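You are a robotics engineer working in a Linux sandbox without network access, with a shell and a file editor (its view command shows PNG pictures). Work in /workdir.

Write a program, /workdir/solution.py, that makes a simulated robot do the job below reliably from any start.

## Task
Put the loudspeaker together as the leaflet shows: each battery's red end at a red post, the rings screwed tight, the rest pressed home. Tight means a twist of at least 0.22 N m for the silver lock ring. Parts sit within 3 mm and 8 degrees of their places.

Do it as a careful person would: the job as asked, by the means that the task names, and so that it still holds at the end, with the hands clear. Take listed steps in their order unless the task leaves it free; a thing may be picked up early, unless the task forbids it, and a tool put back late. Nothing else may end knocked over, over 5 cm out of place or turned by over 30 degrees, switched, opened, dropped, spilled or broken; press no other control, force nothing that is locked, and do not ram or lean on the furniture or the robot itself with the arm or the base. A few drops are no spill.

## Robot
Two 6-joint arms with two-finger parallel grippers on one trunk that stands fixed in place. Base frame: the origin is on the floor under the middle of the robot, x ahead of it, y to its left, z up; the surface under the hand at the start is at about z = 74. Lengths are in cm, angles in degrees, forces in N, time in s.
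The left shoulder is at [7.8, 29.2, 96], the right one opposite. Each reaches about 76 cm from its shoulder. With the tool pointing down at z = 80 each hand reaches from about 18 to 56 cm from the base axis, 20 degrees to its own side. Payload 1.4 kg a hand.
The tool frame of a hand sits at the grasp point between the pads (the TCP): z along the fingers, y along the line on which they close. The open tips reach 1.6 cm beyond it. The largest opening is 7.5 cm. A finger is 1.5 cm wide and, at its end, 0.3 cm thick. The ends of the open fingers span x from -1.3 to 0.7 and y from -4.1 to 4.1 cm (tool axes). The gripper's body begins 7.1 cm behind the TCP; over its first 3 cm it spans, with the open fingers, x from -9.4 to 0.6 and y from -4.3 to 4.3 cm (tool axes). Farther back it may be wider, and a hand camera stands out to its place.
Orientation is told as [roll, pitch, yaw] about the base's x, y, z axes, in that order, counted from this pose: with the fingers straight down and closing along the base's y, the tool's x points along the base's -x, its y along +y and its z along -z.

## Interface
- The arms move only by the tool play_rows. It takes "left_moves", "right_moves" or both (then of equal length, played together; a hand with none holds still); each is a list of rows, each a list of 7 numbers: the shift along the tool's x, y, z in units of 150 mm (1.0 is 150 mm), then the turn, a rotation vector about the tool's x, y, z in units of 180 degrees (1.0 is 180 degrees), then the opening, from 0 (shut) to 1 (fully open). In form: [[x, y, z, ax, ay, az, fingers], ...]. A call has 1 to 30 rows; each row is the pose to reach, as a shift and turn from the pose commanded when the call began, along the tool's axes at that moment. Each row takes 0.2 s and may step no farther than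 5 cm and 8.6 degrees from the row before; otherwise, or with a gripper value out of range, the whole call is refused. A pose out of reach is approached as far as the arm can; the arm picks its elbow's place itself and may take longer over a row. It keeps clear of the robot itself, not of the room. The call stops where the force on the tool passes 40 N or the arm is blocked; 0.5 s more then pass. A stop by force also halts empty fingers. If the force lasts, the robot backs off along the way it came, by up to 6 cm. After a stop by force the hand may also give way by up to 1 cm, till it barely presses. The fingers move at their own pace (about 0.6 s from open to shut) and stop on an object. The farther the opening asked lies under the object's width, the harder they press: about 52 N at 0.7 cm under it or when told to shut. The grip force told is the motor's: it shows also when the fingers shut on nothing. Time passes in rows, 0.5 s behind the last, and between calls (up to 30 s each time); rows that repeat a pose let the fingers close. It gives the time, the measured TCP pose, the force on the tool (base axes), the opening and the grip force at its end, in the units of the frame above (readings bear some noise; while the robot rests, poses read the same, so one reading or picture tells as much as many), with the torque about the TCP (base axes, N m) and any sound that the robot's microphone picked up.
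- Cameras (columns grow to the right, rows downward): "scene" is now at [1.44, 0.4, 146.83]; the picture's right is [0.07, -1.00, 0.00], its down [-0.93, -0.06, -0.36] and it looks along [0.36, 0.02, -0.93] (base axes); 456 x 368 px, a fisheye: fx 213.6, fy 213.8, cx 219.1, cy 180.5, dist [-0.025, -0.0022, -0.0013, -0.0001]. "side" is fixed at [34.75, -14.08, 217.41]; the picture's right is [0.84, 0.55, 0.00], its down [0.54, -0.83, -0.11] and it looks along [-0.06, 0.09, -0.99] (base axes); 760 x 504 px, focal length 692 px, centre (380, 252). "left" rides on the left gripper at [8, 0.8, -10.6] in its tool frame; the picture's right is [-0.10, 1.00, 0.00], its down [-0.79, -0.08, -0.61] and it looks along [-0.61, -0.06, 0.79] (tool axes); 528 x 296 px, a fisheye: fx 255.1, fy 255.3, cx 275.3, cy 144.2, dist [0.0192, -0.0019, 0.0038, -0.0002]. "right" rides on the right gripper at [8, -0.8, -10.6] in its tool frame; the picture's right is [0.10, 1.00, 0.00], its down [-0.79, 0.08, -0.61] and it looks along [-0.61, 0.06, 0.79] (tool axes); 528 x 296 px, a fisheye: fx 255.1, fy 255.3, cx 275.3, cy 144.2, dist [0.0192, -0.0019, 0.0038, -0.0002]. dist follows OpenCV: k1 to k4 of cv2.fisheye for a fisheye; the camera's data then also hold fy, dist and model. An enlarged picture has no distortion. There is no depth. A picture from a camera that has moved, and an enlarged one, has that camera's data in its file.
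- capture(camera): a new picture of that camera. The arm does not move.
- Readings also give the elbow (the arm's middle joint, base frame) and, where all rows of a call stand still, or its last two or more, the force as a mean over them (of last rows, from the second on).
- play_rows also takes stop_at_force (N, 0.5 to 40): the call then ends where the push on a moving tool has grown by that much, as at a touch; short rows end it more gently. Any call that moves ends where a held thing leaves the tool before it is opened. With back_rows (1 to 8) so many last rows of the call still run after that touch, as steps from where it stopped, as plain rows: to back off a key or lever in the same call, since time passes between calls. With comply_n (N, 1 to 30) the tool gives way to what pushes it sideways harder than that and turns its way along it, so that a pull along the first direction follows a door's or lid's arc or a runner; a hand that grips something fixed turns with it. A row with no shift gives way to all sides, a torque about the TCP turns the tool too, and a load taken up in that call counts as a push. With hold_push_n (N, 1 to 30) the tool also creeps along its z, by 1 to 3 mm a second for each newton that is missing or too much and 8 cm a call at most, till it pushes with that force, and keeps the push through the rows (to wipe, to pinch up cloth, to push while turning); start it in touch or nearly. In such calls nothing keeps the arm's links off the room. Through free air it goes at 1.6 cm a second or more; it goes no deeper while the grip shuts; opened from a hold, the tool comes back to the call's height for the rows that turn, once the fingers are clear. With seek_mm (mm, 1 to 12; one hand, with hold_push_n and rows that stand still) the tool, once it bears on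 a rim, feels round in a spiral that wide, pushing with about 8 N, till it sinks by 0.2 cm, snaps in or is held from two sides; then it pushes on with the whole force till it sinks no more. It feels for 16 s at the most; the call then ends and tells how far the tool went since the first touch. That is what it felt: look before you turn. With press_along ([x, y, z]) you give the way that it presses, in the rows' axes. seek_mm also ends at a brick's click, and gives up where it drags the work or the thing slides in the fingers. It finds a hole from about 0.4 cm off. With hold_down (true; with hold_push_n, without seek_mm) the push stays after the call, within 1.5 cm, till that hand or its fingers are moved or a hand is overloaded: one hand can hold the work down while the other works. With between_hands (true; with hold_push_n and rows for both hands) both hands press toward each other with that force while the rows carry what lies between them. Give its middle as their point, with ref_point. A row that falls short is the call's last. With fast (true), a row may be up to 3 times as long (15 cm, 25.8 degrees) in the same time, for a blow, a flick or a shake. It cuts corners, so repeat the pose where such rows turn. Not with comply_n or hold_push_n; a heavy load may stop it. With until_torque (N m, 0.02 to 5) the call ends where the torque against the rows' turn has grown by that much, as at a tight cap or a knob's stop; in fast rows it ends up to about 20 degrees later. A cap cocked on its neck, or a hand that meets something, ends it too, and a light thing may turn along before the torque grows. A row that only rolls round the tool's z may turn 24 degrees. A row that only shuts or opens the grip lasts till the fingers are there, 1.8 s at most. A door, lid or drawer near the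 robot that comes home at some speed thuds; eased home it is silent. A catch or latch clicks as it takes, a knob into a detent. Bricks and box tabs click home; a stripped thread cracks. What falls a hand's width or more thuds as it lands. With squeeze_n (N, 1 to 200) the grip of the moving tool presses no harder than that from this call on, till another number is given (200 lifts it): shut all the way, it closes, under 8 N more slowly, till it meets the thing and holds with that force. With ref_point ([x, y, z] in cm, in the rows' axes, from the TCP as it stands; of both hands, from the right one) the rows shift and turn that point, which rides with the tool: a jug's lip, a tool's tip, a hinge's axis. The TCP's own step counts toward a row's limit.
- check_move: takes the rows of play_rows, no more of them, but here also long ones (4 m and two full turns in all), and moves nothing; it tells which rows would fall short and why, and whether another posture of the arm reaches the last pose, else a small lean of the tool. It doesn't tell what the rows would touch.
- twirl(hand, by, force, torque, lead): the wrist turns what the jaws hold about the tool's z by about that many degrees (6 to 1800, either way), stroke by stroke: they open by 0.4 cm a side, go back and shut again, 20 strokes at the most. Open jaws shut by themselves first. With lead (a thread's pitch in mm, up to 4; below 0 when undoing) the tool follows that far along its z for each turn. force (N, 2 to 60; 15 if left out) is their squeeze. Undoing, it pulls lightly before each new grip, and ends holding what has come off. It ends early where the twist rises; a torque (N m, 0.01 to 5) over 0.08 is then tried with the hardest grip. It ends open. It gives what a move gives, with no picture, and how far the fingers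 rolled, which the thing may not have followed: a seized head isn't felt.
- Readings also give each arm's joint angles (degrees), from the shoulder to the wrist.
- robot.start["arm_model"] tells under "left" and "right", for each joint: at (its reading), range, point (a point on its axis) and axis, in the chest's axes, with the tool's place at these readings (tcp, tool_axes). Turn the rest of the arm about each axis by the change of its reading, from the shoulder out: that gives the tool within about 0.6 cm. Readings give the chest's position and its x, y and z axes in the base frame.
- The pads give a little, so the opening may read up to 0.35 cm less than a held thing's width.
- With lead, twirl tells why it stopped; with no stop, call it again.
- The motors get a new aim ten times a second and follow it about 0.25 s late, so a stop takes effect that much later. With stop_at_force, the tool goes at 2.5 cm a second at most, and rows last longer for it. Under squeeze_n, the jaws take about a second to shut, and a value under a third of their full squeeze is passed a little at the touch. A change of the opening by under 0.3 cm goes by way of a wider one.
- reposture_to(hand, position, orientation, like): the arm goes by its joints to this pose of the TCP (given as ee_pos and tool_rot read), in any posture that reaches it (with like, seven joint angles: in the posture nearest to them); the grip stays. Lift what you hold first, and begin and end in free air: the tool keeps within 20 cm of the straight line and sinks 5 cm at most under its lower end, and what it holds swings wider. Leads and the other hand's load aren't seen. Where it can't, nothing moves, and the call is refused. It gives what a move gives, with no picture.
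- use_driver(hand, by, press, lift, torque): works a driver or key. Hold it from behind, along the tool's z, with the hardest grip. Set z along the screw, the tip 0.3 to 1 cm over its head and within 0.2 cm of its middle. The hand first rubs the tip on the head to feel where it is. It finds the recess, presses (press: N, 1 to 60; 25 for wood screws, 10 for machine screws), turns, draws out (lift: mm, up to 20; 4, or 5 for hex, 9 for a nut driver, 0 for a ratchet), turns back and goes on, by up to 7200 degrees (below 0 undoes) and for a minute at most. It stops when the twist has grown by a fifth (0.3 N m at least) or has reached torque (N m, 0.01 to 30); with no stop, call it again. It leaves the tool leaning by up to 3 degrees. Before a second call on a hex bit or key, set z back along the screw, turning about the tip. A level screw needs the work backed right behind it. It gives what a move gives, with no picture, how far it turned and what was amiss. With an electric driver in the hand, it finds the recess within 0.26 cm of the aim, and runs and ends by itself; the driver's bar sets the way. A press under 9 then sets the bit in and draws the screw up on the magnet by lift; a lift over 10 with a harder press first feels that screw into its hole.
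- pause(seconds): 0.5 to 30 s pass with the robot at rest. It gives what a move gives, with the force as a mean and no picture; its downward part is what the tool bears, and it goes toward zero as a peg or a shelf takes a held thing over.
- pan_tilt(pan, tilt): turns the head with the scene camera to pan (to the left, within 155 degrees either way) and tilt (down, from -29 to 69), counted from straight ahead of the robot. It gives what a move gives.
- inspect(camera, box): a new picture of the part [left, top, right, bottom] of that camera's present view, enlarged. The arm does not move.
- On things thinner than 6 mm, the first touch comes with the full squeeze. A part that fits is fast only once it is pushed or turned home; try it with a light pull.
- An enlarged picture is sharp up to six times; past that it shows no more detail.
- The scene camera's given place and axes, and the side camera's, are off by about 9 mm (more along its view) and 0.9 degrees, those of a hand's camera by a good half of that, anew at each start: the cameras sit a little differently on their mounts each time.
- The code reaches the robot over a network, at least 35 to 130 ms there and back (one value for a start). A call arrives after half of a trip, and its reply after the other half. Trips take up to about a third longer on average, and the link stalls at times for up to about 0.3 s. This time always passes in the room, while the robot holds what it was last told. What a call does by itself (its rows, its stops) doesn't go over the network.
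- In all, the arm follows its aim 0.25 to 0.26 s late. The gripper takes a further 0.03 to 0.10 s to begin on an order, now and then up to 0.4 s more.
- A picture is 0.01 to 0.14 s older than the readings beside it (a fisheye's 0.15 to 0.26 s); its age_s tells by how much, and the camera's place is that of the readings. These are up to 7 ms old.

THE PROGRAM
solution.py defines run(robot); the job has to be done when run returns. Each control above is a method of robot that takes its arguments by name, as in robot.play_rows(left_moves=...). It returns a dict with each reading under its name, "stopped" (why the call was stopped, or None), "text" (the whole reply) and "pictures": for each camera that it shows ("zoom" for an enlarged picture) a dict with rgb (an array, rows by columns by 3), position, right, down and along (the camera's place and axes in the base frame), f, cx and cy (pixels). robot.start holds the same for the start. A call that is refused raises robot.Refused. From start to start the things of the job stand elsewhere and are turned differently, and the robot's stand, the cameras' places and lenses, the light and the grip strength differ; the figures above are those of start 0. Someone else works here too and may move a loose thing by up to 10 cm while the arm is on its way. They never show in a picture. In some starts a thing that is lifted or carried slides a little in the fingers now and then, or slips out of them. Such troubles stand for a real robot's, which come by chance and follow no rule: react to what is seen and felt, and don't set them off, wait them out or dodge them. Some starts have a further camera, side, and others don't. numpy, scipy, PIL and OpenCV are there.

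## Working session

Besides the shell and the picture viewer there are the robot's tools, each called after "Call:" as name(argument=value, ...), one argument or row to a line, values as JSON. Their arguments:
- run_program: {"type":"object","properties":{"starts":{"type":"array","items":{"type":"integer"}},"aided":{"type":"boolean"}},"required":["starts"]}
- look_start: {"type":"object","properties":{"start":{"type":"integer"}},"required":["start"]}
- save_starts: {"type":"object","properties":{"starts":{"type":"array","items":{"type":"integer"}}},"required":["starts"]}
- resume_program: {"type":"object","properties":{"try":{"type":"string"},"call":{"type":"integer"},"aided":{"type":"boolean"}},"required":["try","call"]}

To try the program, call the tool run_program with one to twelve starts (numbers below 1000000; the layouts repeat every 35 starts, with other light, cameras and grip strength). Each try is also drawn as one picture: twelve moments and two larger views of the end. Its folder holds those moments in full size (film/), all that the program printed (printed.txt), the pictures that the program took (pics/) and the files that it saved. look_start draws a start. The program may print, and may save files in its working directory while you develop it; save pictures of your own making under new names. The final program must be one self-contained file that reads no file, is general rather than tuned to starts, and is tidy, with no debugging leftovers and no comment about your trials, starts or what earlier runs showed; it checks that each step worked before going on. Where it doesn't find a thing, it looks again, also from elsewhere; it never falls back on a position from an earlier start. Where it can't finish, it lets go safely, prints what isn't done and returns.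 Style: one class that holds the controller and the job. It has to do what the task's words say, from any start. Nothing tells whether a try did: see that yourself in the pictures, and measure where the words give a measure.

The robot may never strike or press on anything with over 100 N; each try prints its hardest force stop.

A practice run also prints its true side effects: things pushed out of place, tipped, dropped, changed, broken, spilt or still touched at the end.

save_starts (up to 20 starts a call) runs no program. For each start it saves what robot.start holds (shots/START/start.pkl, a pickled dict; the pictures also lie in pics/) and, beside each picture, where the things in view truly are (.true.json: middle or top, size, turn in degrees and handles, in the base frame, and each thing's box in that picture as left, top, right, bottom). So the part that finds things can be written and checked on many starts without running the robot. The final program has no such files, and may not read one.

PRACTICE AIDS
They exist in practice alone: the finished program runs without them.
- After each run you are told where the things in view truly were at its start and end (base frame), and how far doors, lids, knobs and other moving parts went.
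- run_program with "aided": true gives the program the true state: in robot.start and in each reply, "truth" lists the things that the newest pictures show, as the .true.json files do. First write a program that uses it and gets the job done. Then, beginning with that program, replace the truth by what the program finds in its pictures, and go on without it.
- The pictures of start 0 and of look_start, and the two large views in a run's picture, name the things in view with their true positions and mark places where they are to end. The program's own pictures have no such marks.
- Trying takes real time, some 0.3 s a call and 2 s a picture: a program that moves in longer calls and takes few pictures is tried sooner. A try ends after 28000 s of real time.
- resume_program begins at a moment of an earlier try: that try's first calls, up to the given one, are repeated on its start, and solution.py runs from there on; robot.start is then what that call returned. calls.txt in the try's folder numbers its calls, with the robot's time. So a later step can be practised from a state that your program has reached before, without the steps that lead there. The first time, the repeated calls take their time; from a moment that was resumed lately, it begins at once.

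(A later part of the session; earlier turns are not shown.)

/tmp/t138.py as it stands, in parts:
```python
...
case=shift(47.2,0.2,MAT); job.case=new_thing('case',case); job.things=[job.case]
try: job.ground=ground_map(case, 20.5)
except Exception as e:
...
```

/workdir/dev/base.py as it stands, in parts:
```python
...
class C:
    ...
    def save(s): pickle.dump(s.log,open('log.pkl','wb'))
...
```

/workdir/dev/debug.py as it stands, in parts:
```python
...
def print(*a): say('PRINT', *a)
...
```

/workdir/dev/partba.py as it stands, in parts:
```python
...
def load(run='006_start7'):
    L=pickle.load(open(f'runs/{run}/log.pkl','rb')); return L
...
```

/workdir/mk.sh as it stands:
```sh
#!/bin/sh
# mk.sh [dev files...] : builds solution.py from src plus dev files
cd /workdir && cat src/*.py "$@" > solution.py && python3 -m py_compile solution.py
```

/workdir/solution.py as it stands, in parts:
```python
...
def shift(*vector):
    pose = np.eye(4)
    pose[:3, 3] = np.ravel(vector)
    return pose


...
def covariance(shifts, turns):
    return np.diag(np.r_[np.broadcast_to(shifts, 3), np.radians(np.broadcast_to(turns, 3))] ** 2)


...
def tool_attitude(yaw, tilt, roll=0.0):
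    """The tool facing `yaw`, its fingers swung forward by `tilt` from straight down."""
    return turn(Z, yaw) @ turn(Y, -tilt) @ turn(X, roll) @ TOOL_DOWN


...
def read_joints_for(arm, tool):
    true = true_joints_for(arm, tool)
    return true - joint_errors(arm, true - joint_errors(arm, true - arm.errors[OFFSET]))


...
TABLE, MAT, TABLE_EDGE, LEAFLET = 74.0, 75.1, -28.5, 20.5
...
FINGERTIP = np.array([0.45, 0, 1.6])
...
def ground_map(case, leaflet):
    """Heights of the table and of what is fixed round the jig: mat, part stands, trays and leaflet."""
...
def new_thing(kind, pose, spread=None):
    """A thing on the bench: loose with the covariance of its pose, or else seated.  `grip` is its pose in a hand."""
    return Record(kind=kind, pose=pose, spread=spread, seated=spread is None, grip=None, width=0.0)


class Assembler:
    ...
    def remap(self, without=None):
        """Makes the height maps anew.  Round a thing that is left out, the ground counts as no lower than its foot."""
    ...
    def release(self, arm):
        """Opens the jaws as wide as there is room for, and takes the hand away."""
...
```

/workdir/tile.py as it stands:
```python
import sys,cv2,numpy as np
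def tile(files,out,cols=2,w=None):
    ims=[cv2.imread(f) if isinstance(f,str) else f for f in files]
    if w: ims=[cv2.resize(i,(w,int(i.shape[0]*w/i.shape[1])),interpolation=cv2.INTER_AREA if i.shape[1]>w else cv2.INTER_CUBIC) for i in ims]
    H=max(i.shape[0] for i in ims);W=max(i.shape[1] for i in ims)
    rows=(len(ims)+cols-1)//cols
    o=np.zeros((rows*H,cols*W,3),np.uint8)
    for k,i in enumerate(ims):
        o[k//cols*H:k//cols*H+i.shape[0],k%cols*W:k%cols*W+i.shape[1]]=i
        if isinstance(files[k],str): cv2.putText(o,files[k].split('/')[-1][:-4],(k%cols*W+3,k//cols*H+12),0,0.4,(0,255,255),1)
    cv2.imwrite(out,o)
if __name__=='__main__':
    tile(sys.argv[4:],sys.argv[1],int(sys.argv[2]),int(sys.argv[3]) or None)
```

```bash
cd /workdir && export OMP_NUM_THREADS=1 OPENBLAS_NUM_THREADS=1 && nproc && sed -i 's/ground_map(case, 20.5)/ground_map(case, case@shift(14,0,0))/' /tmp/t138.py && for m in sol_old sol_new; do for d in 0 -0.8; do timeout 110 python3 /tmp/t138.py $m $d 2>&1 | tail -3 & done; done; wait
```

```text
1
['sol_new', '0'] choose left y 6.2 cost 18.1 w 1.8 rough False final True closing-vs-axis 90 lean -6 roll 10 yaw 55
['sol_new', '0'] fetch left y -4.0 cost 22.7 w 1.8 rough True final False closing-vs-axis 88 lean 0 roll -24 yaw -80
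['sol_old', '0'] choose left y 6.2 cost 18.1 w 1.8 rough False final True closing-vs-axis 90 lean -6 roll 10 yaw 55
['sol_old', '0'] fetch left y -4.0 cost 22.7 w 1.8 rough True final False closing-vs-axis 88 lean 0 roll -24 yaw -80
['sol_new', '-0.8'] choose left y 6.2 cost 18.1 w 1.8 rough False final True closing-vs-axis 90 lean -6 roll 10 yaw 55
['sol_new', '-0.8'] fetch left y -4.0 cost 25.8 w 1.8 rough True final False closing-vs-axis 88 lean 0 roll -24 yaw -80
['sol_old', '-0.8'] choose left y 6.2 cost 18.1 w 1.8 rough False final True closing-vs-axis 90 lean -6 roll 10 yaw 55
['sol_old', '-0.8'] fetch left y -4.0 cost 25.0 w 5.8 rough True final False closing-vs-axis 17 lean 40 roll -12 yaw -160
```

```bash
cd /workdir && export OMP_NUM_THREADS=1 OPENBLAS_NUM_THREADS=1 && ./mk.sh && cp -r src dev/old/src_027 && diff dev/old/solution_025.py solution.py; python3 - <<'E'
import pickle,glob,numpy as np
import solution as S
from solution import *
class R: pass
r=R(); r.start=pickle.load(open(sorted(glob.glob('shots/*/start.pkl'))[0],'rb'))
job=Assembler(r); case=shift(47.2,.2,MAT); job.case=new_thing('case',case); job.things=[job.case]; job.ground=ground_map(case,case@shift(14,0,0)); job.remap()
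job.set_jaws=lambda arm,*o,**k: print('opening',o); job.withdraw=lambda *a: None
arm=job.arms[0]
for p in (47.2,6.8,76.0),(36,20,75.6):
    tool=shift(*p)@tool_attitude(-90,8)@shift(-FINGERTIP); arm.joints=read_joints_for(arm,tool)
    t=new_thing('battery',np.eye(4),covariance(.2,2)); t.grip=np.eye(4); t.width=1.8; arm.held=t; job.release(arm)
E
```

```text
721a722
> CASE_ROOM = (2.72, 10.24, 2.38)  # how far the hollow of the case reaches from its origin
1069c1070,1071
<     fits = high - low < 6.2
---
>     squared_up = np.linalg.norm(facing_axes(thing.kind, tools[:, :3, 1]) * size, axis=1)
>     fits = np.maximum(high - low, squared_up) < 6.2
2279c2281,2284
<         """Opens the jaws as wide as there is room for, and takes the hand away."""
---
>         """Opens the jaws as wide as there is room for, and takes the hand away.
> 
>         Between the case's walls they open only a little, lest they hold the case from within.
>         """
2283c2288,2289
<         roomy = [opening for opening in thing.width + np.array([0.9, 1.4])
---
>         walled_in = np.all(np.abs(apply(inverse(self.case.pose) @ tool, FINGERTIP)) < CASE_ROOM)
>         roomy = [opening for opening in thing.width + np.array([0.7] if walled_in else [0.9, 1.4])
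opening (np.float64(2.5),)
opening (np.float64(3.2),)
```

Call:
run_program(
  starts=[140,141,145,150,154,157,162,166,169,173],
)

```text
start 140: the program ran to its end; ended at 1115 s after 431 calls; force stops 0; side effects: sp cell2 on the floor; picture: runs/027_start140/film.png
truly, at the start (base frame, cm): blue circuit board middle [29.4, 5.2, 77.9], turned -90.0 degrees; woofer middle [26.1, 33.0, 76.4], turned 120.0 degrees; woofer middle [40.7, -12.3, 76.4], turned -90.0 degrees; purple battery middle [24.1, 20.5, 75.6], turned 24.0 degrees; purple battery middle [23.7, -6.2, 75.6], turned -32.0 degrees; teal baffle middle [37.7, 5.2, 76.1], turned -90.0 degrees; silver lock ring middle [38.0, 39.1, 74.9], turned 52.0 degrees; round grille middle [26.9, 24.9, 75.6], turned -71.0 degrees; copper tweeter middle [50.8, 28.6, 76.0], turned -28.0 degrees; orange bumper middle [44.2, 25.5, 76.7], turned 35.0 degrees; silver lock ring middle [50.0, -13.8, 76.0], turned -109.0 degrees; round grille middle [32.7, -30.7, 74.5], turned -115.0 degrees; copper tweeter middle [24.7, -25.2, 75.0], turned 134.0 degrees; orange bumper middle [32.5, -20.9, 76.7], turned 120.0 degrees; white bass tube middle [56.2, 30.1, 75.1], turned 127.0 degrees; yellow knob middle [34.5, -9.7, 75.8], turned 74.0 degrees
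truly, at the end (base frame, cm): blue circuit board middle [29.4, 5.2, 77.9], turned -90.0 degrees; woofer middle [26.1, 33.0, 76.4], turned 120.0 degrees; woofer middle [40.7, -12.3, 76.4], turned -90.0 degrees; purple battery middle [47.2, 11.9, 76.4], turned -90.0 degrees; purple battery middle [36.2, -38.7, 0.9], turned -28.0 degrees; teal baffle middle [37.7, 5.2, 76.1], turned -90.0 degrees; silver lock ring middle [38.0, 39.1, 74.9], turned 52.0 degrees; round grille middle [26.9, 24.9, 75.6], turned -72.0 degrees; copper tweeter middle [50.8, 28.6, 76.0], turned -28.0 degrees; orange bumper middle [44.2, 25.5, 76.7], turned 35.0 degrees; silver lock ring middle [50.0, -13.8, 76.0], turned -109.0 degrees; round grille middle [32.7, -30.7, 74.5], turned -115.0 degrees; copper tweeter middle [24.7, -25.2, 75.0], turned 134.0 degrees; orange bumper middle [32.5, -20.9, 76.7], turned 120.0 degrees; white bass tube middle [56.2, 30.1, 75.1], turned 127.0 degrees; yellow knob middle [34.5, -9.7, 75.8], turned 74.0 degrees
Setback: the battery is not where it was.
Setback: no battery is in sight.
Setback: no battery is in sight.
Setback: no battery is in sight.
Setback: no battery is in sight.
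Setback: no battery is in sight.
Setback: no battery is in sight.
Setback: no battery is in sight.
Setback: no battery is in sight.
Setback: no battery is in sight.
Setback: no battery is in sight.
Setback: no battery is in sight.
Setback: no battery is in sight.
Setback: no battery is in sight.
Stopping: giving up on the battery.
Not done: battery, board, baffle, woofer, woofer, ring, ring, grille, grille, tweeter, tweeter, tube, knob, bumper, bumper.

start 141: the program ran to its end; ended at 1622 s after 881 calls; force stops 0; side effects: none; picture: runs/027_start141/film.png
truly, at the start (base frame, cm): blue circuit board middle [39.4, 0.2, 77.9], turned -90.0 degrees; woofer middle [32.2, 10.6, 75.3], turned 110.0 degrees; woofer middle [42.8, -22.5, 76.4], turned -156.0 degrees; purple battery middle [39.4, 8.7, 76.0], turned -90.0 degrees; purple battery middle [33.5, -8.3, 75.5], turned 19.0 degrees; teal baffle middle [47.7, 0.2, 76.1], turned -90.0 degrees; silver lock ring middle [49.2, 27.9, 76.0], turned 123.0 degrees; round grille middle [40.8, 17.9, 75.6], turned 162.0 degrees; copper tweeter middle [32.1, 28.3, 74.9], turned -115.0 degrees; orange bumper middle [67.2, -11.7, 75.6], turned 160.0 degrees; silver lock ring middle [45.4, -34.8, 74.9], turned -68.0 degrees; round grille middle [35.3, -15.4, 75.5], turned 172.0 degrees; copper tweeter middle [66.3, -3.6, 74.9], turned 98.0 degrees; orange bumper middle [61.8, -21.8, 76.7], turned 25.0 degrees; white bass tube middle [69.6, -2.6, 74.9], turned -4.0 degrees; yellow knob middle [53.0, -34.0, 74.7], turned -173.0 degrees
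truly, at the end (base frame, cm): blue circuit board middle [57.2, 0.3, 77.9], turned -91.0 degrees; woofer middle [57.2, 7.3, 78.9], turned -148.0 degrees; woofer middle [57.2, -6.9, 78.9], turned -159.0 degrees; purple battery middle [57.2, 6.8, 76.4], turned -91.0 degrees; purple battery middle [57.2, -6.4, 76.4], turned -90.0 degrees; teal baffle middle [57.2, 0.2, 78.5], turned -90.0 degrees; silver lock ring middle [57.2, 7.3, 79.8], turned 4.0 degrees; round grille middle [57.2, 7.3, 81.0], turned 173.0 degrees; copper tweeter middle [57.2, 3.0, 78.7], turned 72.0 degrees; orange bumper middle [57.2, 11.6, 77.1], turned -90.0 degrees; silver lock ring middle [57.2, -6.9, 79.8], turned -112.0 degrees; round grille middle [57.2, -6.9, 81.0], turned 63.0 degrees; copper tweeter middle [57.2, -2.5, 78.7], turned -3.0 degrees; orange bumper middle [57.1, -11.2, 77.1], turned 90.0 degrees; white bass tube middle [58.6, 0.2, 78.4], turned 53.0 degrees; yellow knob middle [55.8, 0.3, 79.5], turned -163.0 degrees
Setback: the grip on the tube missed.
The loudspeaker is assembled.

start 145: the program ran to its end; ended at 1559 s after 927 calls; force stops 0; side effects: none; picture: runs/027_start145/film.png
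truly, at the start (base frame, cm): blue circuit board middle [29.4, -4.8, 77.9], turned -90.0 degrees; woofer middle [58.0, 0.3, 75.7], turned 32.0 degrees; woofer middle [22.7, -15.4, 75.3], turned 71.0 degrees; purple battery middle [27.1, 8.7, 76.0], turned 12.0 degrees; purple battery middle [29.4, -13.3, 76.0], turned -90.0 degrees; teal baffle middle [37.7, -4.8, 76.1], turned -90.0 degrees; silver lock ring middle [37.4, 28.9, 74.9], turned -115.0 degrees; round grille middle [25.1, 27.6, 74.5], turned 54.0 degrees; copper tweeter middle [38.9, 11.3, 76.0], turned -49.0 degrees; orange bumper middle [37.8, 22.4, 76.7], turned 90.0 degrees; silver lock ring middle [41.3, -27.2, 76.0], turned 83.0 degrees; round grille middle [26.9, -24.7, 75.6], turned -144.0 degrees; copper tweeter middle [30.0, -32.7, 76.0], turned 93.0 degrees; orange bumper middle [57.3, -21.7, 74.8], turned -166.0 degrees; white bass tube middle [29.7, 13.0, 76.2], turned 129.0 degrees; yellow knob middle [22.6, -31.7, 74.7], turned 48.0 degrees
truly, at the end (base frame, cm): blue circuit board middle [47.2, -4.7, 77.9], turned -91.0 degrees; woofer middle [47.2, -11.8, 78.9], turned 23.0 degrees; woofer middle [47.3, 2.4, 78.9], turned 101.0 degrees; purple battery middle [47.2, -11.3, 76.4], turned -91.0 degrees; purple battery middle [47.2, 1.9, 76.4], turned -90.0 degrees; teal baffle middle [47.2, -4.7, 78.5], turned -90.0 degrees; silver lock ring middle [47.2, 2.4, 79.8], turned 145.0 degrees; round grille middle [47.2, 2.4, 81.0], turned 143.0 degrees; copper tweeter middle [47.2, -2.0, 78.7], turned 11.0 degrees; orange bumper middle [47.3, 6.7, 77.1], turned 90.0 degrees; silver lock ring middle [47.2, -11.8, 79.8], turned 27.0 degrees; round grille middle [47.2, -11.8, 81.0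], turned -61.0 degrees; copper tweeter middle [47.2, -7.5, 78.7], turned -97.0 degrees; orange bumper middle [47.2, -16.1, 77.1], turned 89.0 degrees; white bass tube middle [48.6, -4.7, 78.4], turned 81.0 degrees; yellow knob middle [45.8, -4.7, 79.5], turned 169.0 degrees
Setback: the grip on the battery missed.
Setback: the arm was stopped.
While clearing the left hand: the arm was stopped.
While clearing the left hand: the arm was stopped.
While clearing the left hand: the arm was stopped.
The loudspeaker is assembled.

start 150: the program ran to its end; ended at 1396 s after 787 calls; force stops 0; side effects: none; picture: runs/027_start150/film.png
truly, at the start (base frame, cm): blue circuit board middle [34.4, 0.2, 77.9], turned -90.0 degrees; woofer middle [27.2, 15.7, 75.3], turned -89.0 degrees; woofer middle [33.1, -28.9, 76.4], turned -23.0 degrees; purple battery middle [29.6, 7.9, 75.7], turned 11.0 degrees; purple battery middle [27.4, -8.3, 74.9], turned 46.0 degrees; teal baffle middle [42.7, 0.2, 76.1], turned -90.0 degrees; silver lock ring middle [56.6, 26.3, 76.0], turned -81.0 degrees; round grille middle [30.9, 29.6, 75.2], turned 90.0 degrees; copper tweeter middle [36.4, -6.0, 76.0], turned -43.0 degrees; orange bumper middle [44.0, 29.4, 76.7], turned 60.0 degrees; silver lock ring middle [45.7, -20.3, 76.0], turned -76.0 degrees; round grille middle [27.7, -19.8, 74.5], turned 50.0 degrees; copper tweeter middle [63.0, 4.0, 74.9], turned -6.0 degrees; orange bumper middle [57.3, -26.4, 76.7], turned 93.0 degrees; white bass tube middle [35.7, 29.7, 76.2], turned -115.0 degrees; yellow knob middle [36.3, -22.3, 75.8], turned 38.0 degrees
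truly, at the end (base frame, cm): blue circuit board middle [52.2, 0.2, 77.9], turned -89.0 degrees; woofer middle [52.2, 7.3, 78.9], turned 0.0 degrees; woofer middle [52.2, -6.9, 78.9], turned -42.0 degrees; purple battery middle [52.2, -6.4, 76.4], turned -90.0 degrees; purple battery middle [52.2, 6.8, 76.5], turned -89.0 degrees; teal baffle middle [52.2, 0.2, 78.5], turned -90.0 degrees; silver lock ring middle [52.2, 7.3, 79.8], turned 146.0 degrees; round grille middle [52.2, 7.3, 81.0], turned 123.0 degrees; copper tweeter middle [52.2, 3.0, 78.7], turned 68.0 degrees; orange bumper middle [52.2, 11.6, 77.1], turned -90.0 degrees; silver lock ring middle [52.2, -6.9, 79.8], turned -119.0 degrees; round grille middle [52.2, -6.9, 81.0], turned -75.0 degrees; copper tweeter middle [52.2, -2.5, 78.7], turned -56.0 degrees; orange bumper middle [52.2, -11.2, 77.1], turned -90.0 degrees; white bass tube middle [53.6, 0.2, 78.4], turned 136.0 degrees; yellow knob middle [50.8, 0.1, 79.5], turned -43.0 degrees
The loudspeaker is assembled.

start 154: the program ran to its end; ended at 1500 s after 903 calls; force stops 0; side effects: none; picture: runs/027_start154/film.png
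truly, at the start (base frame, cm): blue circuit board middle [39.4, -4.8, 77.9], turned -90.0 degrees; woofer middle [40.3, 20.1, 76.4], turned 131.0 degrees; woofer middle [49.3, -32.3, 76.4], turned 94.0 degrees; purple battery middle [31.3, -0.7, 74.9], turned -85.0 degrees; purple battery middle [40.0, -19.6, 76.0], turned 140.0 degrees; teal baffle middle [47.7, -4.8, 76.1], turned -90.0 degrees; silver lock ring middle [50.7, 21.2, 76.0], turned -90.0 degrees; round grille middle [32.1, 11.4, 74.5], turned 6.0 degrees; copper tweeter middle [45.5, 29.5, 74.9], turned -56.0 degrees; orange bumper middle [52.4, 13.1, 76.7], turned -37.0 degrees; silver lock ring middle [44.5, -40.7, 74.9], turned -139.0 degrees; round grille middle [58.4, -22.9, 75.6], turned -62.0 degrees; copper tweeter middle [64.0, -12.6, 76.0], turned -138.0 degrees; orange bumper middle [68.3, -25.0, 74.8], turned -130.0 degrees; white bass tube middle [51.9, 26.8, 75.1], turned 135.0 degrees; yellow knob middle [60.0, -33.2, 75.8], turned -176.0 degrees
truly, at the end (base frame, cm): blue circuit board middle [57.3, -4.8, 77.9], turned -90.0 degrees; woofer middle [57.2, 2.2, 78.9], turned 65.0 degrees; woofer middle [57.3, -11.9, 78.9], turned 28.0 degrees; purple battery middle [57.3, 1.8, 76.4], turned -90.0 degrees; purple battery middle [57.3, -11.4, 76.4], turned -90.0 degrees; teal baffle middle [57.3, -4.8, 78.5], turned -90.0 degrees; silver lock ring middle [57.2, 2.3, 79.8], turned 161.0 degrees; round grille middle [57.2, 2.3, 81.0], turned 68.0 degrees; copper tweeter middle [57.3, -7.6, 78.7], turned -44.0 degrees; orange bumper middle [57.3, 6.6, 77.1], turned -90.0 degrees; silver lock ring middle [57.3, -11.9, 79.8], turned 174.0 degrees; round grille middle [57.3, -11.9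, 81.0], turned -80.0 degrees; copper tweeter middle [57.3, -2.1, 78.7], turned -88.0 degrees; orange bumper middle [57.3, -16.2, 77.1], turned 90.0 degrees; white bass tube middle [58.7, -4.8, 78.4], turned 85.0 degrees; yellow knob middle [55.9, -4.8, 79.5], turned -102.0 degrees
The loudspeaker is assembled.

start 157: the program ran to its end; ended at 1366 s after 788 calls; force stops 0; side effects: none; picture: runs/027_start157/film.png
truly, at the start (base frame, cm): blue circuit board middle [29.4, -9.8, 77.9], turned -90.0 degrees; woofer middle [29.8, 12.3, 76.4], turned 85.0 degrees; woofer middle [41.6, -44.0, 75.3], turned -10.0 degrees; purple battery middle [23.7, 6.3, 75.6], turned -160.0 degrees; purple battery middle [24.5, -17.0, 75.7], turned 170.0 degrees; teal baffle middle [37.7, -9.8, 76.1], turned -90.0 degrees; silver lock ring middle [39.0, 24.0, 74.9], turned 151.0 degrees; round grille middle [22.6, -1.5, 74.5], turned 127.0 degrees; copper tweeter middle [21.1, 11.1, 74.9], turned -42.0 degrees; orange bumper middle [28.5, 21.4, 75.6], turned 81.0 degrees; silver lock ring middle [38.1, -33.2, 76.0], turned 53.0 degrees; round grille middle [26.1, -34.3, 75.6], turned -66.0 degrees; orange bumper middle [27.5, -21.3, 76.7], turned 98.0 degrees; white bass tube middle [57.2, 12.1, 74.9], turned 140.0 degrees; yellow knob middle [47.2, -31.7, 75.8], turned 29.0 degrees; beige project board middle [40.2, -9.8, 74.9], turned -90.0 degrees
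truly, at the end (base frame, cm): blue circuit board middle [47.2, -9.7, 77.9], turned -90.0 degrees; woofer middle [47.2, -16.9, 78.9], turned 120.0 degrees; woofer middle [47.2, -2.7, 78.9], turned 44.0 degrees; purple battery middle [47.2, -3.2, 76.4], turned -91.0 degrees; purple battery middle [47.2, -16.4, 76.4], turned -90.0 degrees; teal baffle middle [47.2, -9.8, 78.5], turned -90.0 degrees; silver lock ring middle [47.2, -2.7, 79.8], turned 9.0 degrees; round grille middle [47.2, -2.7, 81.0], turned 49.0 degrees; copper tweeter middle [47.2, -12.5, 78.7], turned 38.0 degrees; orange bumper middle [47.2, 1.6, 77.1], turned 90.0 degrees; silver lock ring middle [47.2, -16.9, 79.8], turned -20.0 degrees; round grille middle [47.2, -16.9, 81.0], turned 23.0 degrees; copper tweeter middle [47.2, -7.0, 78.7], turned 126.0 degrees; orange bumper middle [47.2, -21.2, 77.1], turned 90.0 degrees; white bass tube middle [48.6, -9.8, 78.4], turned 93.0 degrees; yellow knob middle [45.8, -9.7, 79.5], turned -11.0 degrees
Setback: the tube is not where it was.
Setback: the tube is not where it was.
The loudspeaker is assembled.

start 162: the program ran to its end; ended at 2162 s after 1305 calls; force stops 0; side effects: none; picture: runs/027_start162/film.png
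truly, at the start (base frame, cm): blue circuit board middle [29.4, 5.2, 77.9], turned -90.0 degrees; woofer middle [30.1, 34.8, 76.4], turned 46.0 degrees; woofer middle [34.8, -30.0, 75.3], turned 177.0 degrees; purple battery middle [24.0, 8.1, 74.9], turned -102.0 degrees; purple battery middle [21.7, -10.3, 74.9], turned 144.0 degrees; teal baffle middle [37.7, 5.2, 76.1], turned -90.0 degrees; silver lock ring middle [39.5, 34.1, 76.0], turned -148.0 degrees; round grille middle [21.1, 22.1, 74.5], turned -104.0 degrees; copper tweeter middle [52.9, 24.7, 76.0], turned -175.0 degrees; orange bumper middle [57.0, 31.8, 76.2], turned 120.0 degrees; silver lock ring middle [35.7, -13.4, 76.0], turned 86.0 degrees; round grille middle [51.5, -16.6, 75.6], turned 5.0 degrees; copper tweeter middle [53.5, 9.7, 76.0], turned -50.0 degrees; orange bumper middle [23.7, -24.5, 74.8], turned -156.0 degrees; white bass tube middle [40.2, 41.0, 75.1], turned 3.0 degrees; yellow knob middle [56.7, -22.4, 74.7], turned -74.0 degrees
truly, at the end (base frame, cm): blue circuit board middle [47.2, 5.2, 77.9], turned -90.0 degrees; woofer middle [47.2, 12.2, 78.9], turned 95.0 degrees; woofer middle [47.1, -1.9, 78.9], turned 121.0 degrees; purple battery middle [47.2, -1.4, 76.4], turned -91.0 degrees; purple battery middle [47.2, 11.8, 76.4], turned -90.0 degrees; teal baffle middle [47.2, 5.2, 78.5], turned -90.0 degrees; silver lock ring middle [47.2, 12.3, 79.8], turned 159.0 degrees; round grille middle [47.2, 12.3, 81.0], turned 165.0 degrees; copper tweeter middle [47.2, 7.9, 78.7], turned 164.0 degrees; orange bumper middle [47.3, 16.6, 77.1], turned 89.0 degrees; silver lock ring middle [47.2, -1.9, 79.8], turned 8.0 degrees; round grille middle [47.2, -1.9, 81.0],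 turned -33.0 degrees; copper tweeter middle [47.2, 2.4, 78.7], turned -130.0 degrees; orange bumper middle [47.2, -6.2, 77.1], turned -89.0 degrees; white bass tube middle [48.6, 5.2, 78.4], turned -8.0 degrees; yellow knob middle [45.8, 5.2, 79.5], turned -56.0 degrees
Setback: the arm was stopped.
Setback: the battery does not go in.
Setback: the tube does not sit in the fingers as it should.
Setback: the tube does not sit in the fingers as it should.
Setback: the tube does not sit in the fingers as it should.
Setback: the tube does not sit in the fingers as it should.
The loudspeaker is assembled.

start 166: the program ran to its end; ended at 1503 s after 906 calls; force stops 0; side effects: none; picture: runs/027_start166/film.png
truly, at the start (base frame, cm): blue circuit board middle [34.4, -4.8, 77.9], turned -90.0 degrees; woofer middle [56.1, 20.8, 76.4], turned 84.0 degrees; woofer middle [36.8, -40.0, 75.3], turned 69.0 degrees; purple battery middle [26.9, 12.4, 74.9], turned 89.0 degrees; purple battery middle [28.3, -13.8, 74.9], turned -87.0 degrees; teal baffle middle [42.7, -4.8, 76.1], turned -90.0 degrees; silver lock ring middle [47.4, 20.1, 76.0], turned -59.0 degrees; round grille middle [25.1, -2.2, 74.5], turned -54.0 degrees; copper tweeter middle [31.6, 13.5, 76.0], turned -160.0 degrees; orange bumper middle [33.6, 27.8, 75.6], turned -102.0 degrees; silver lock ring middle [45.7, -30.8, 76.0], turned -90.0 degrees; round grille middle [54.2, -30.1, 75.6], turned -118.0 degrees; copper tweeter middle [62.9, -14.3, 74.9], turned 14.0 degrees; orange bumper middle [47.1, -40.3, 75.6], turned 170.0 degrees; white bass tube middle [57.8, -5.3, 76.2], turned 148.0 degrees; yellow knob middle [62.8, -22.8, 74.7], turned -124.0 degrees
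truly, at the end (base frame, cm): blue circuit board middle [52.3, -4.8, 77.9], turned -90.0 degrees; woofer middle [52.3, 2.4, 78.9], turned 31.0 degrees; woofer middle [52.3, -11.9, 78.9], turned 7.0 degrees; purple battery middle [52.2, -11.4, 76.4], turned -90.0 degrees; purple battery middle [52.2, 1.8, 76.4], turned -88.0 degrees; teal baffle middle [52.2, -4.8, 78.5], turned -90.0 degrees; silver lock ring middle [52.2, 2.3, 79.8], turned -47.0 degrees; round grille middle [52.2, 2.3, 81.0], turned -2.0 degrees; copper tweeter middle [52.2, -7.5, 78.7], turned -119.0 degrees; orange bumper middle [52.2, 6.6, 77.1], turned 90.0 degrees; silver lock ring middle [52.2, -11.9, 79.8], turned -91.0 degrees; round grille middle [52.2, -11.9, 81.0], turned 3.0 degrees; copper tweeter middle [52.2, -2.0, 78.7], turned 55.0 degrees; orange bumper middle [52.2, -16.2, 77.1], turned -90.0 degrees; white bass tube middle [53.6, -4.8, 78.4], turned 153.0 degrees; yellow knob middle [50.9, -4.8, 79.5], turned -169.0 degrees
The loudspeaker is assembled.

start 169: the program ran to its end; ended at 1672 s after 956 calls; force stops 0; side effects: none; picture: runs/027_start169/film.png
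truly, at the start (base frame, cm): blue circuit board middle [34.4, 0.2, 77.9], turned -90.0 degrees; woofer middle [63.1, 6.8, 75.7], turned -61.0 degrees; woofer middle [37.2, -28.9, 76.4], turned 149.0 degrees; purple battery middle [34.7, 5.5, 76.0], turned 9.0 degrees; purple battery middle [34.4, -8.3, 76.0], turned -90.0 degrees; teal baffle middle [42.7, 0.2, 76.1], turned -90.0 degrees; silver lock ring middle [52.0, 26.7, 76.0], turned 104.0 degrees; round grille middle [29.7, 32.3, 75.1], turned 21.0 degrees; copper tweeter middle [62.4, 17.7, 74.9], turned 121.0 degrees; orange bumper middle [61.4, -14.1, 76.3], turned 131.0 degrees; silver lock ring middle [45.3, -35.6, 74.9], turned -79.0 degrees; round grille middle [33.3, -15.9, 75.6], turned 95.0 degrees; copper tweeter middle [27.2, -1.2, 74.9], turned -120.0 degrees; orange bumper middle [61.4, -7.8, 76.3], turned 127.0 degrees; white bass tube middle [36.3, 20.1, 76.2], turned 83.0 degrees; yellow knob middle [30.8, -31.8, 74.9], turned -5.0 degrees
truly, at the end (base frame, cm): blue circuit board middle [52.3, 0.2, 77.9], turned -89.0 degrees; woofer middle [52.2, 7.4, 78.9], turned -35.0 degrees; woofer middle [52.3, -6.8, 78.9], turned 78.0 degrees; purple battery middle [52.3, 6.9, 76.4], turned -90.0 degrees; purple battery middle [52.3, -6.3, 76.4], turned -90.0 degrees; teal baffle middle [52.3, 0.3, 78.5], turned -90.0 degrees; silver lock ring middle [52.2, 7.4, 79.8], turned 144.0 degrees; round grille middle [52.2, 7.4, 81.0], turned 98.0 degrees; copper tweeter middle [52.3, -2.5, 78.7], turned 61.0 degrees; orange bumper middle [52.3, -11.1, 77.1], turned 90.0 degrees; silver lock ring middle [52.3, -6.8, 79.8], turned -131.0 degrees; round grille middle [52.3, -6.8, 81.0], turned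 112.0 degrees; copper tweeter middle [52.2, 3.0, 78.7], turned -141.0 degrees; orange bumper middle [52.3, 11.7, 77.1], turned 90.0 degrees; white bass tube middle [53.7, 0.3, 78.4], turned 151.0 degrees; yellow knob middle [50.9, 0.2, 79.5], turned -36.0 degrees
Setback: the case is not recognised.
Setback: the knob is not where it was.
The loudspeaker is assembled.

start 173: the program ran to its end; ended at 1677 s after 971 calls; force stops 0; side effects: none; picture: runs/027_start173/film.png
truly, at the start (base frame, cm): blue circuit board middle [29.4, 0.2, 77.9], turned -90.0 degrees; woofer middle [48.1, 27.8, 76.4], turned -70.0 degrees; woofer middle [57.8, -26.1, 75.7], turned -83.0 degrees; purple battery middle [23.1, 6.1, 74.9], turned 56.0 degrees; purple battery middle [21.7, -4.0, 74.9], turned -85.0 degrees; teal baffle middle [37.7, 0.2, 76.1], turned -90.0 degrees; silver lock ring middle [40.2, 30.8, 75.9], turned 112.0 degrees; round grille middle [27.3, 33.8, 74.5], turned 165.0 degrees; copper tweeter middle [24.7, 18.9, 75.1], turned -84.0 degrees; orange bumper middle [52.6, 9.8, 76.7], turned -176.0 degrees; silver lock ring middle [42.2, -24.5, 76.0], turned 178.0 degrees; round grille middle [22.6, -11.5, 74.5], turned -167.0 degrees; copper tweeter middle [40.2, -32.2, 74.9], turned -59.0 degrees; orange bumper middle [24.2, -24.3, 76.3], turned -72.0 degrees; white bass tube middle [29.7, 25.7, 76.2], turned 40.0 degrees; yellow knob middle [54.5, 3.7, 75.8], turned -41.0 degrees
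truly, at the end (base frame, cm): blue circuit board middle [47.2, 0.3, 77.9], turned -90.0 degrees; woofer middle [47.2, 7.4, 78.9], turned 23.0 degrees; woofer middle [47.2, -6.8, 78.9], turned -45.0 degrees; purple battery middle [47.2, -6.3, 76.4], turned -91.0 degrees; purple battery middle [47.2, 6.9, 76.4], turned -90.0 degrees; teal baffle middle [47.2, 0.3, 78.5], turned -90.0 degrees; silver lock ring middle [47.2, 7.4, 79.8], turned 56.0 degrees; round grille middle [47.2, 7.4, 81.0], turned -113.0 degrees; copper tweeter middle [47.2, 3.0, 78.7], turned -178.0 degrees; orange bumper middle [47.2, 11.7, 77.1], turned 90.0 degrees; silver lock ring middle [47.2, -6.8, 79.8], turned 106.0 degrees; round grille middle [47.2, -6.8, 81.0], turned -56.0 degrees; copper tweeter middle [47.2, -2.5, 78.7], turned 142.0 degrees; orange bumper middle [47.2, -11.1, 77.1], turned -90.0 degrees; white bass tube middle [48.6, 0.3, 78.4], turned 111.0 degrees; yellow knob middle [45.8, 0.3, 79.5], turned 10.0 degrees
The loudspeaker is assembled.
```

```bash
cd /workdir && sed -n 28,110p runs/027_start140/calls.txt | tr '\n' ';'; echo; ls runs/027_start140/film; F=$(ls runs/027_start140/pics/*_zoom.png | sed -n '3p;11,39p'); python3 tile.py v.png 6 300 $F
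```

```text
28 80.1 s play_rows;29 80.2 s inspect;30 86.3 s play_rows;31 93.0 s play_rows;32 93.1 s inspect;33 96.7 s play_rows;34 96.8 s inspect;35 98.4 s play_rows;36 100.2 s play_rows;37 101.5 s play_rows;38 103.5 s play_rows;39 104.7 s play_rows;40 106.4 s play_rows;41 106.6 s inspect;42 107.9 s reposture_to;43 114.3 s play_rows;44 114.5 s inspect;45 114.6 s inspect;46 116.6 s play_rows;47 117.9 s play_rows;48 119.1 s play_rows;49 120.3 s play_rows;50 121.6 s play_rows;51 122.8 s play_rows;52 123.0 s inspect;53 124.4 s play_rows;54 125.7 s play_rows;55 127.0 s play_rows;56 128.3 s play_rows;57 129.5 s play_rows;58 130.7 s play_rows;59 130.8 s inspect;60 132.4 s play_rows;61 133.6 s play_rows;62 135.0 s play_rows;63 135.1 s inspect;64 136.4 s play_rows;65 138.1 s play_rows;66 138.2 s inspect;67 138.4 s inspect;68 139.5 s reposture_to;69 142.5 s play_rows;70 142.6 s inspect;71 144.2 s play_rows;72 145.4 s play_rows;73 146.6 s play_rows;74 147.9 s play_rows;75 149.1 s play_rows;76 150.6 s play_rows;77 151.8 s play_rows;78 153.0 s play_rows;79 154.3 s play_rows;80 155.5 s play_rows;81 156.9 s play_rows;82 158.6 s play_rows;83 158.7 s inspect;84 158.9 s inspect;85 160.5 s reposture_to;86 166.0 s play_rows;87 172.7 s play_rows;88 175.3 s play_rows;89 175.4 s inspect;90 177.9 s play_rows;91 179.2 s play_rows;92 180.8 s play_rows;93 187.5 s play_rows;94 190.5 s play_rows;95 190.6 s inspect;96 190.8 s inspect;97 190.9 s inspect;98 191.5 s inspect;99 221.9 s play_rows;100 222.1 s inspect;101 225.8 s play_rows;102 225.9 s inspect;103 229.1 s play_rows;104 229.2 s inspect;105 234.3 s play_rows;106 234.4 s inspect;107 238.3 s play_rows;108 239.2 s reposture_to;109 243.0 s play_rows;110 243.1 s inspect;
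00_0s.png
01_45s.png
02_70s.png
03_114s.png
04_143s.png
05_187s.png
06_263s.png
07_367s.png
08_462s.png
09_687s.png
10_869s.png
11_1115s.png
```

View /workdir/v.png

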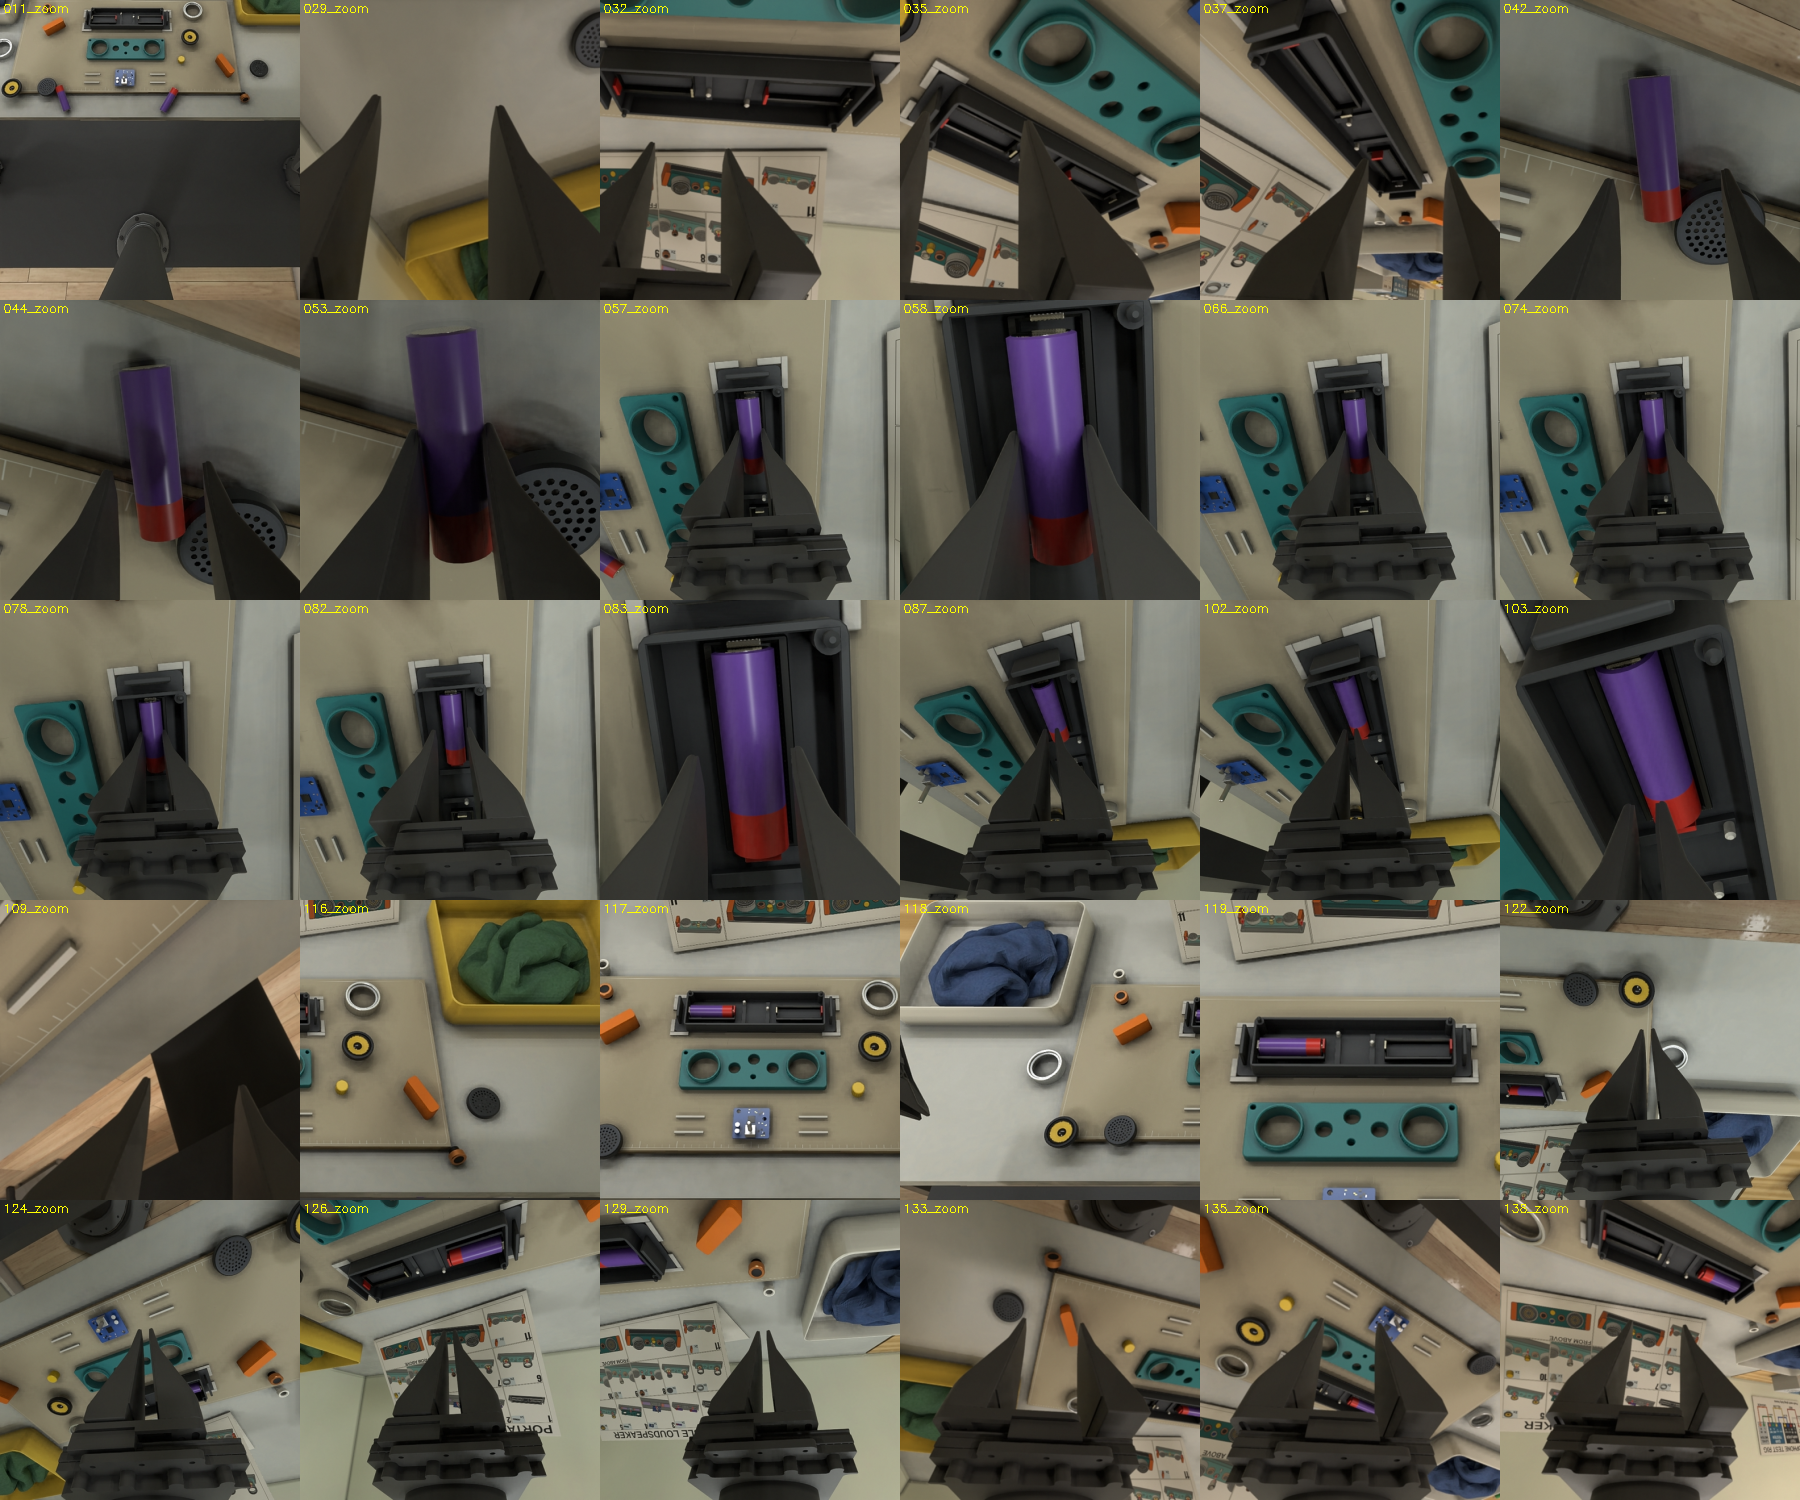

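```bash
cd /workdir && python3 - <<'E'
from PIL import Image, ImageDraw
fs=['027_start140/film/02_70s','027_start140/film/03_114s','027_start140/film/04_143s','026_start105/film/02_60s','026_start105/film/03_94s','026_start105/film/04_126s']
W,H=600,400
out=Image.new('RGB',(3*W,3*H))
for i,f in enumerate(fs):
    im=Image.open(f'runs/{f}.png').convert('RGB'); w,h=im.size
    c=im.crop((int(.2*w),int(.3*h),int(.72*w),int(.78*h))).resize((W,H),Image.LANCZOS); ImageDraw.Draw(c).text((4,4),f,fill='yellow'); out.paste(c,(i%3*W,i//3*H))
for i,f in enumerate(['027_start140/pics/011_zoom','027_start140/pics/057_zoom','027_start140/pics/066_zoom']):
    im=Image.open(f'runs/{f}.png').convert('RGB'); w,h=im.size
    box=(int(.25*w),int(.1*h),int(.75*w),int(.44*h)) if i==0 else (0,int(.55*h),int(.66*w),h)
    c=im.crop(box).resize((W,H),Image.LANCZOS); ImageDraw.Draw(c).text((4,4),f,fill='yellow'); out.paste(c,(i*W,2*H))
out.save('v.png')
E
for d in runs/*_start0 runs/*_start70 runs/*_start35; do [ -f $d/log.txt ] && { echo $d; grep -h "thud\|pick .*w 1.8\|not where\|assembled" $d/log.txt | head -5 | cut -c1-150; }; done 2>/dev/null | tail -30; cmp solution.py runs/027_start140/solution.py && echo "solution.py is the file that ran"
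```

```text
runs/017_start0
[39 112s] pick left cost 15.1 w 1.8 final from [-23.3 15.3 0.6] tilt 77 pick lean -5 roll 4 yaw 25 place lean -18 roll -0 yaw -90
[123 285s] pick left cost 21.4 w 1.8 final from [-25.9 -14.6 0.2] tilt 89 pick lean -11 roll -7 yaw -33 place lean -11 roll 20 yaw -90
[645 1253s] PRINT Setback: the tweeter is not where it was.
[914 1730s] PRINT The loudspeaker is assembled.
runs/018_start0
[42 114s]  !! heard: thud
runs/024_start70
[41 96s] pick left cost 19.6 w 1.8 final from [-23.3 15.4 0.5] tilt 77 pick lean -5 roll 6 yaw 25 place lean -18 roll -0 yaw -90
[82 154s] PRINT Setback: the battery is not where it was.
[107 214s] pick left cost 30.7 w 1.8 final from [-27.1 -16.7 -0.2] tilt 90 pick lean -12 roll -10 yaw -33 place lean -11 roll 20 yaw -90
[863 1429s] PRINT The loudspeaker is assembled.
solution.py is the file that ran
```

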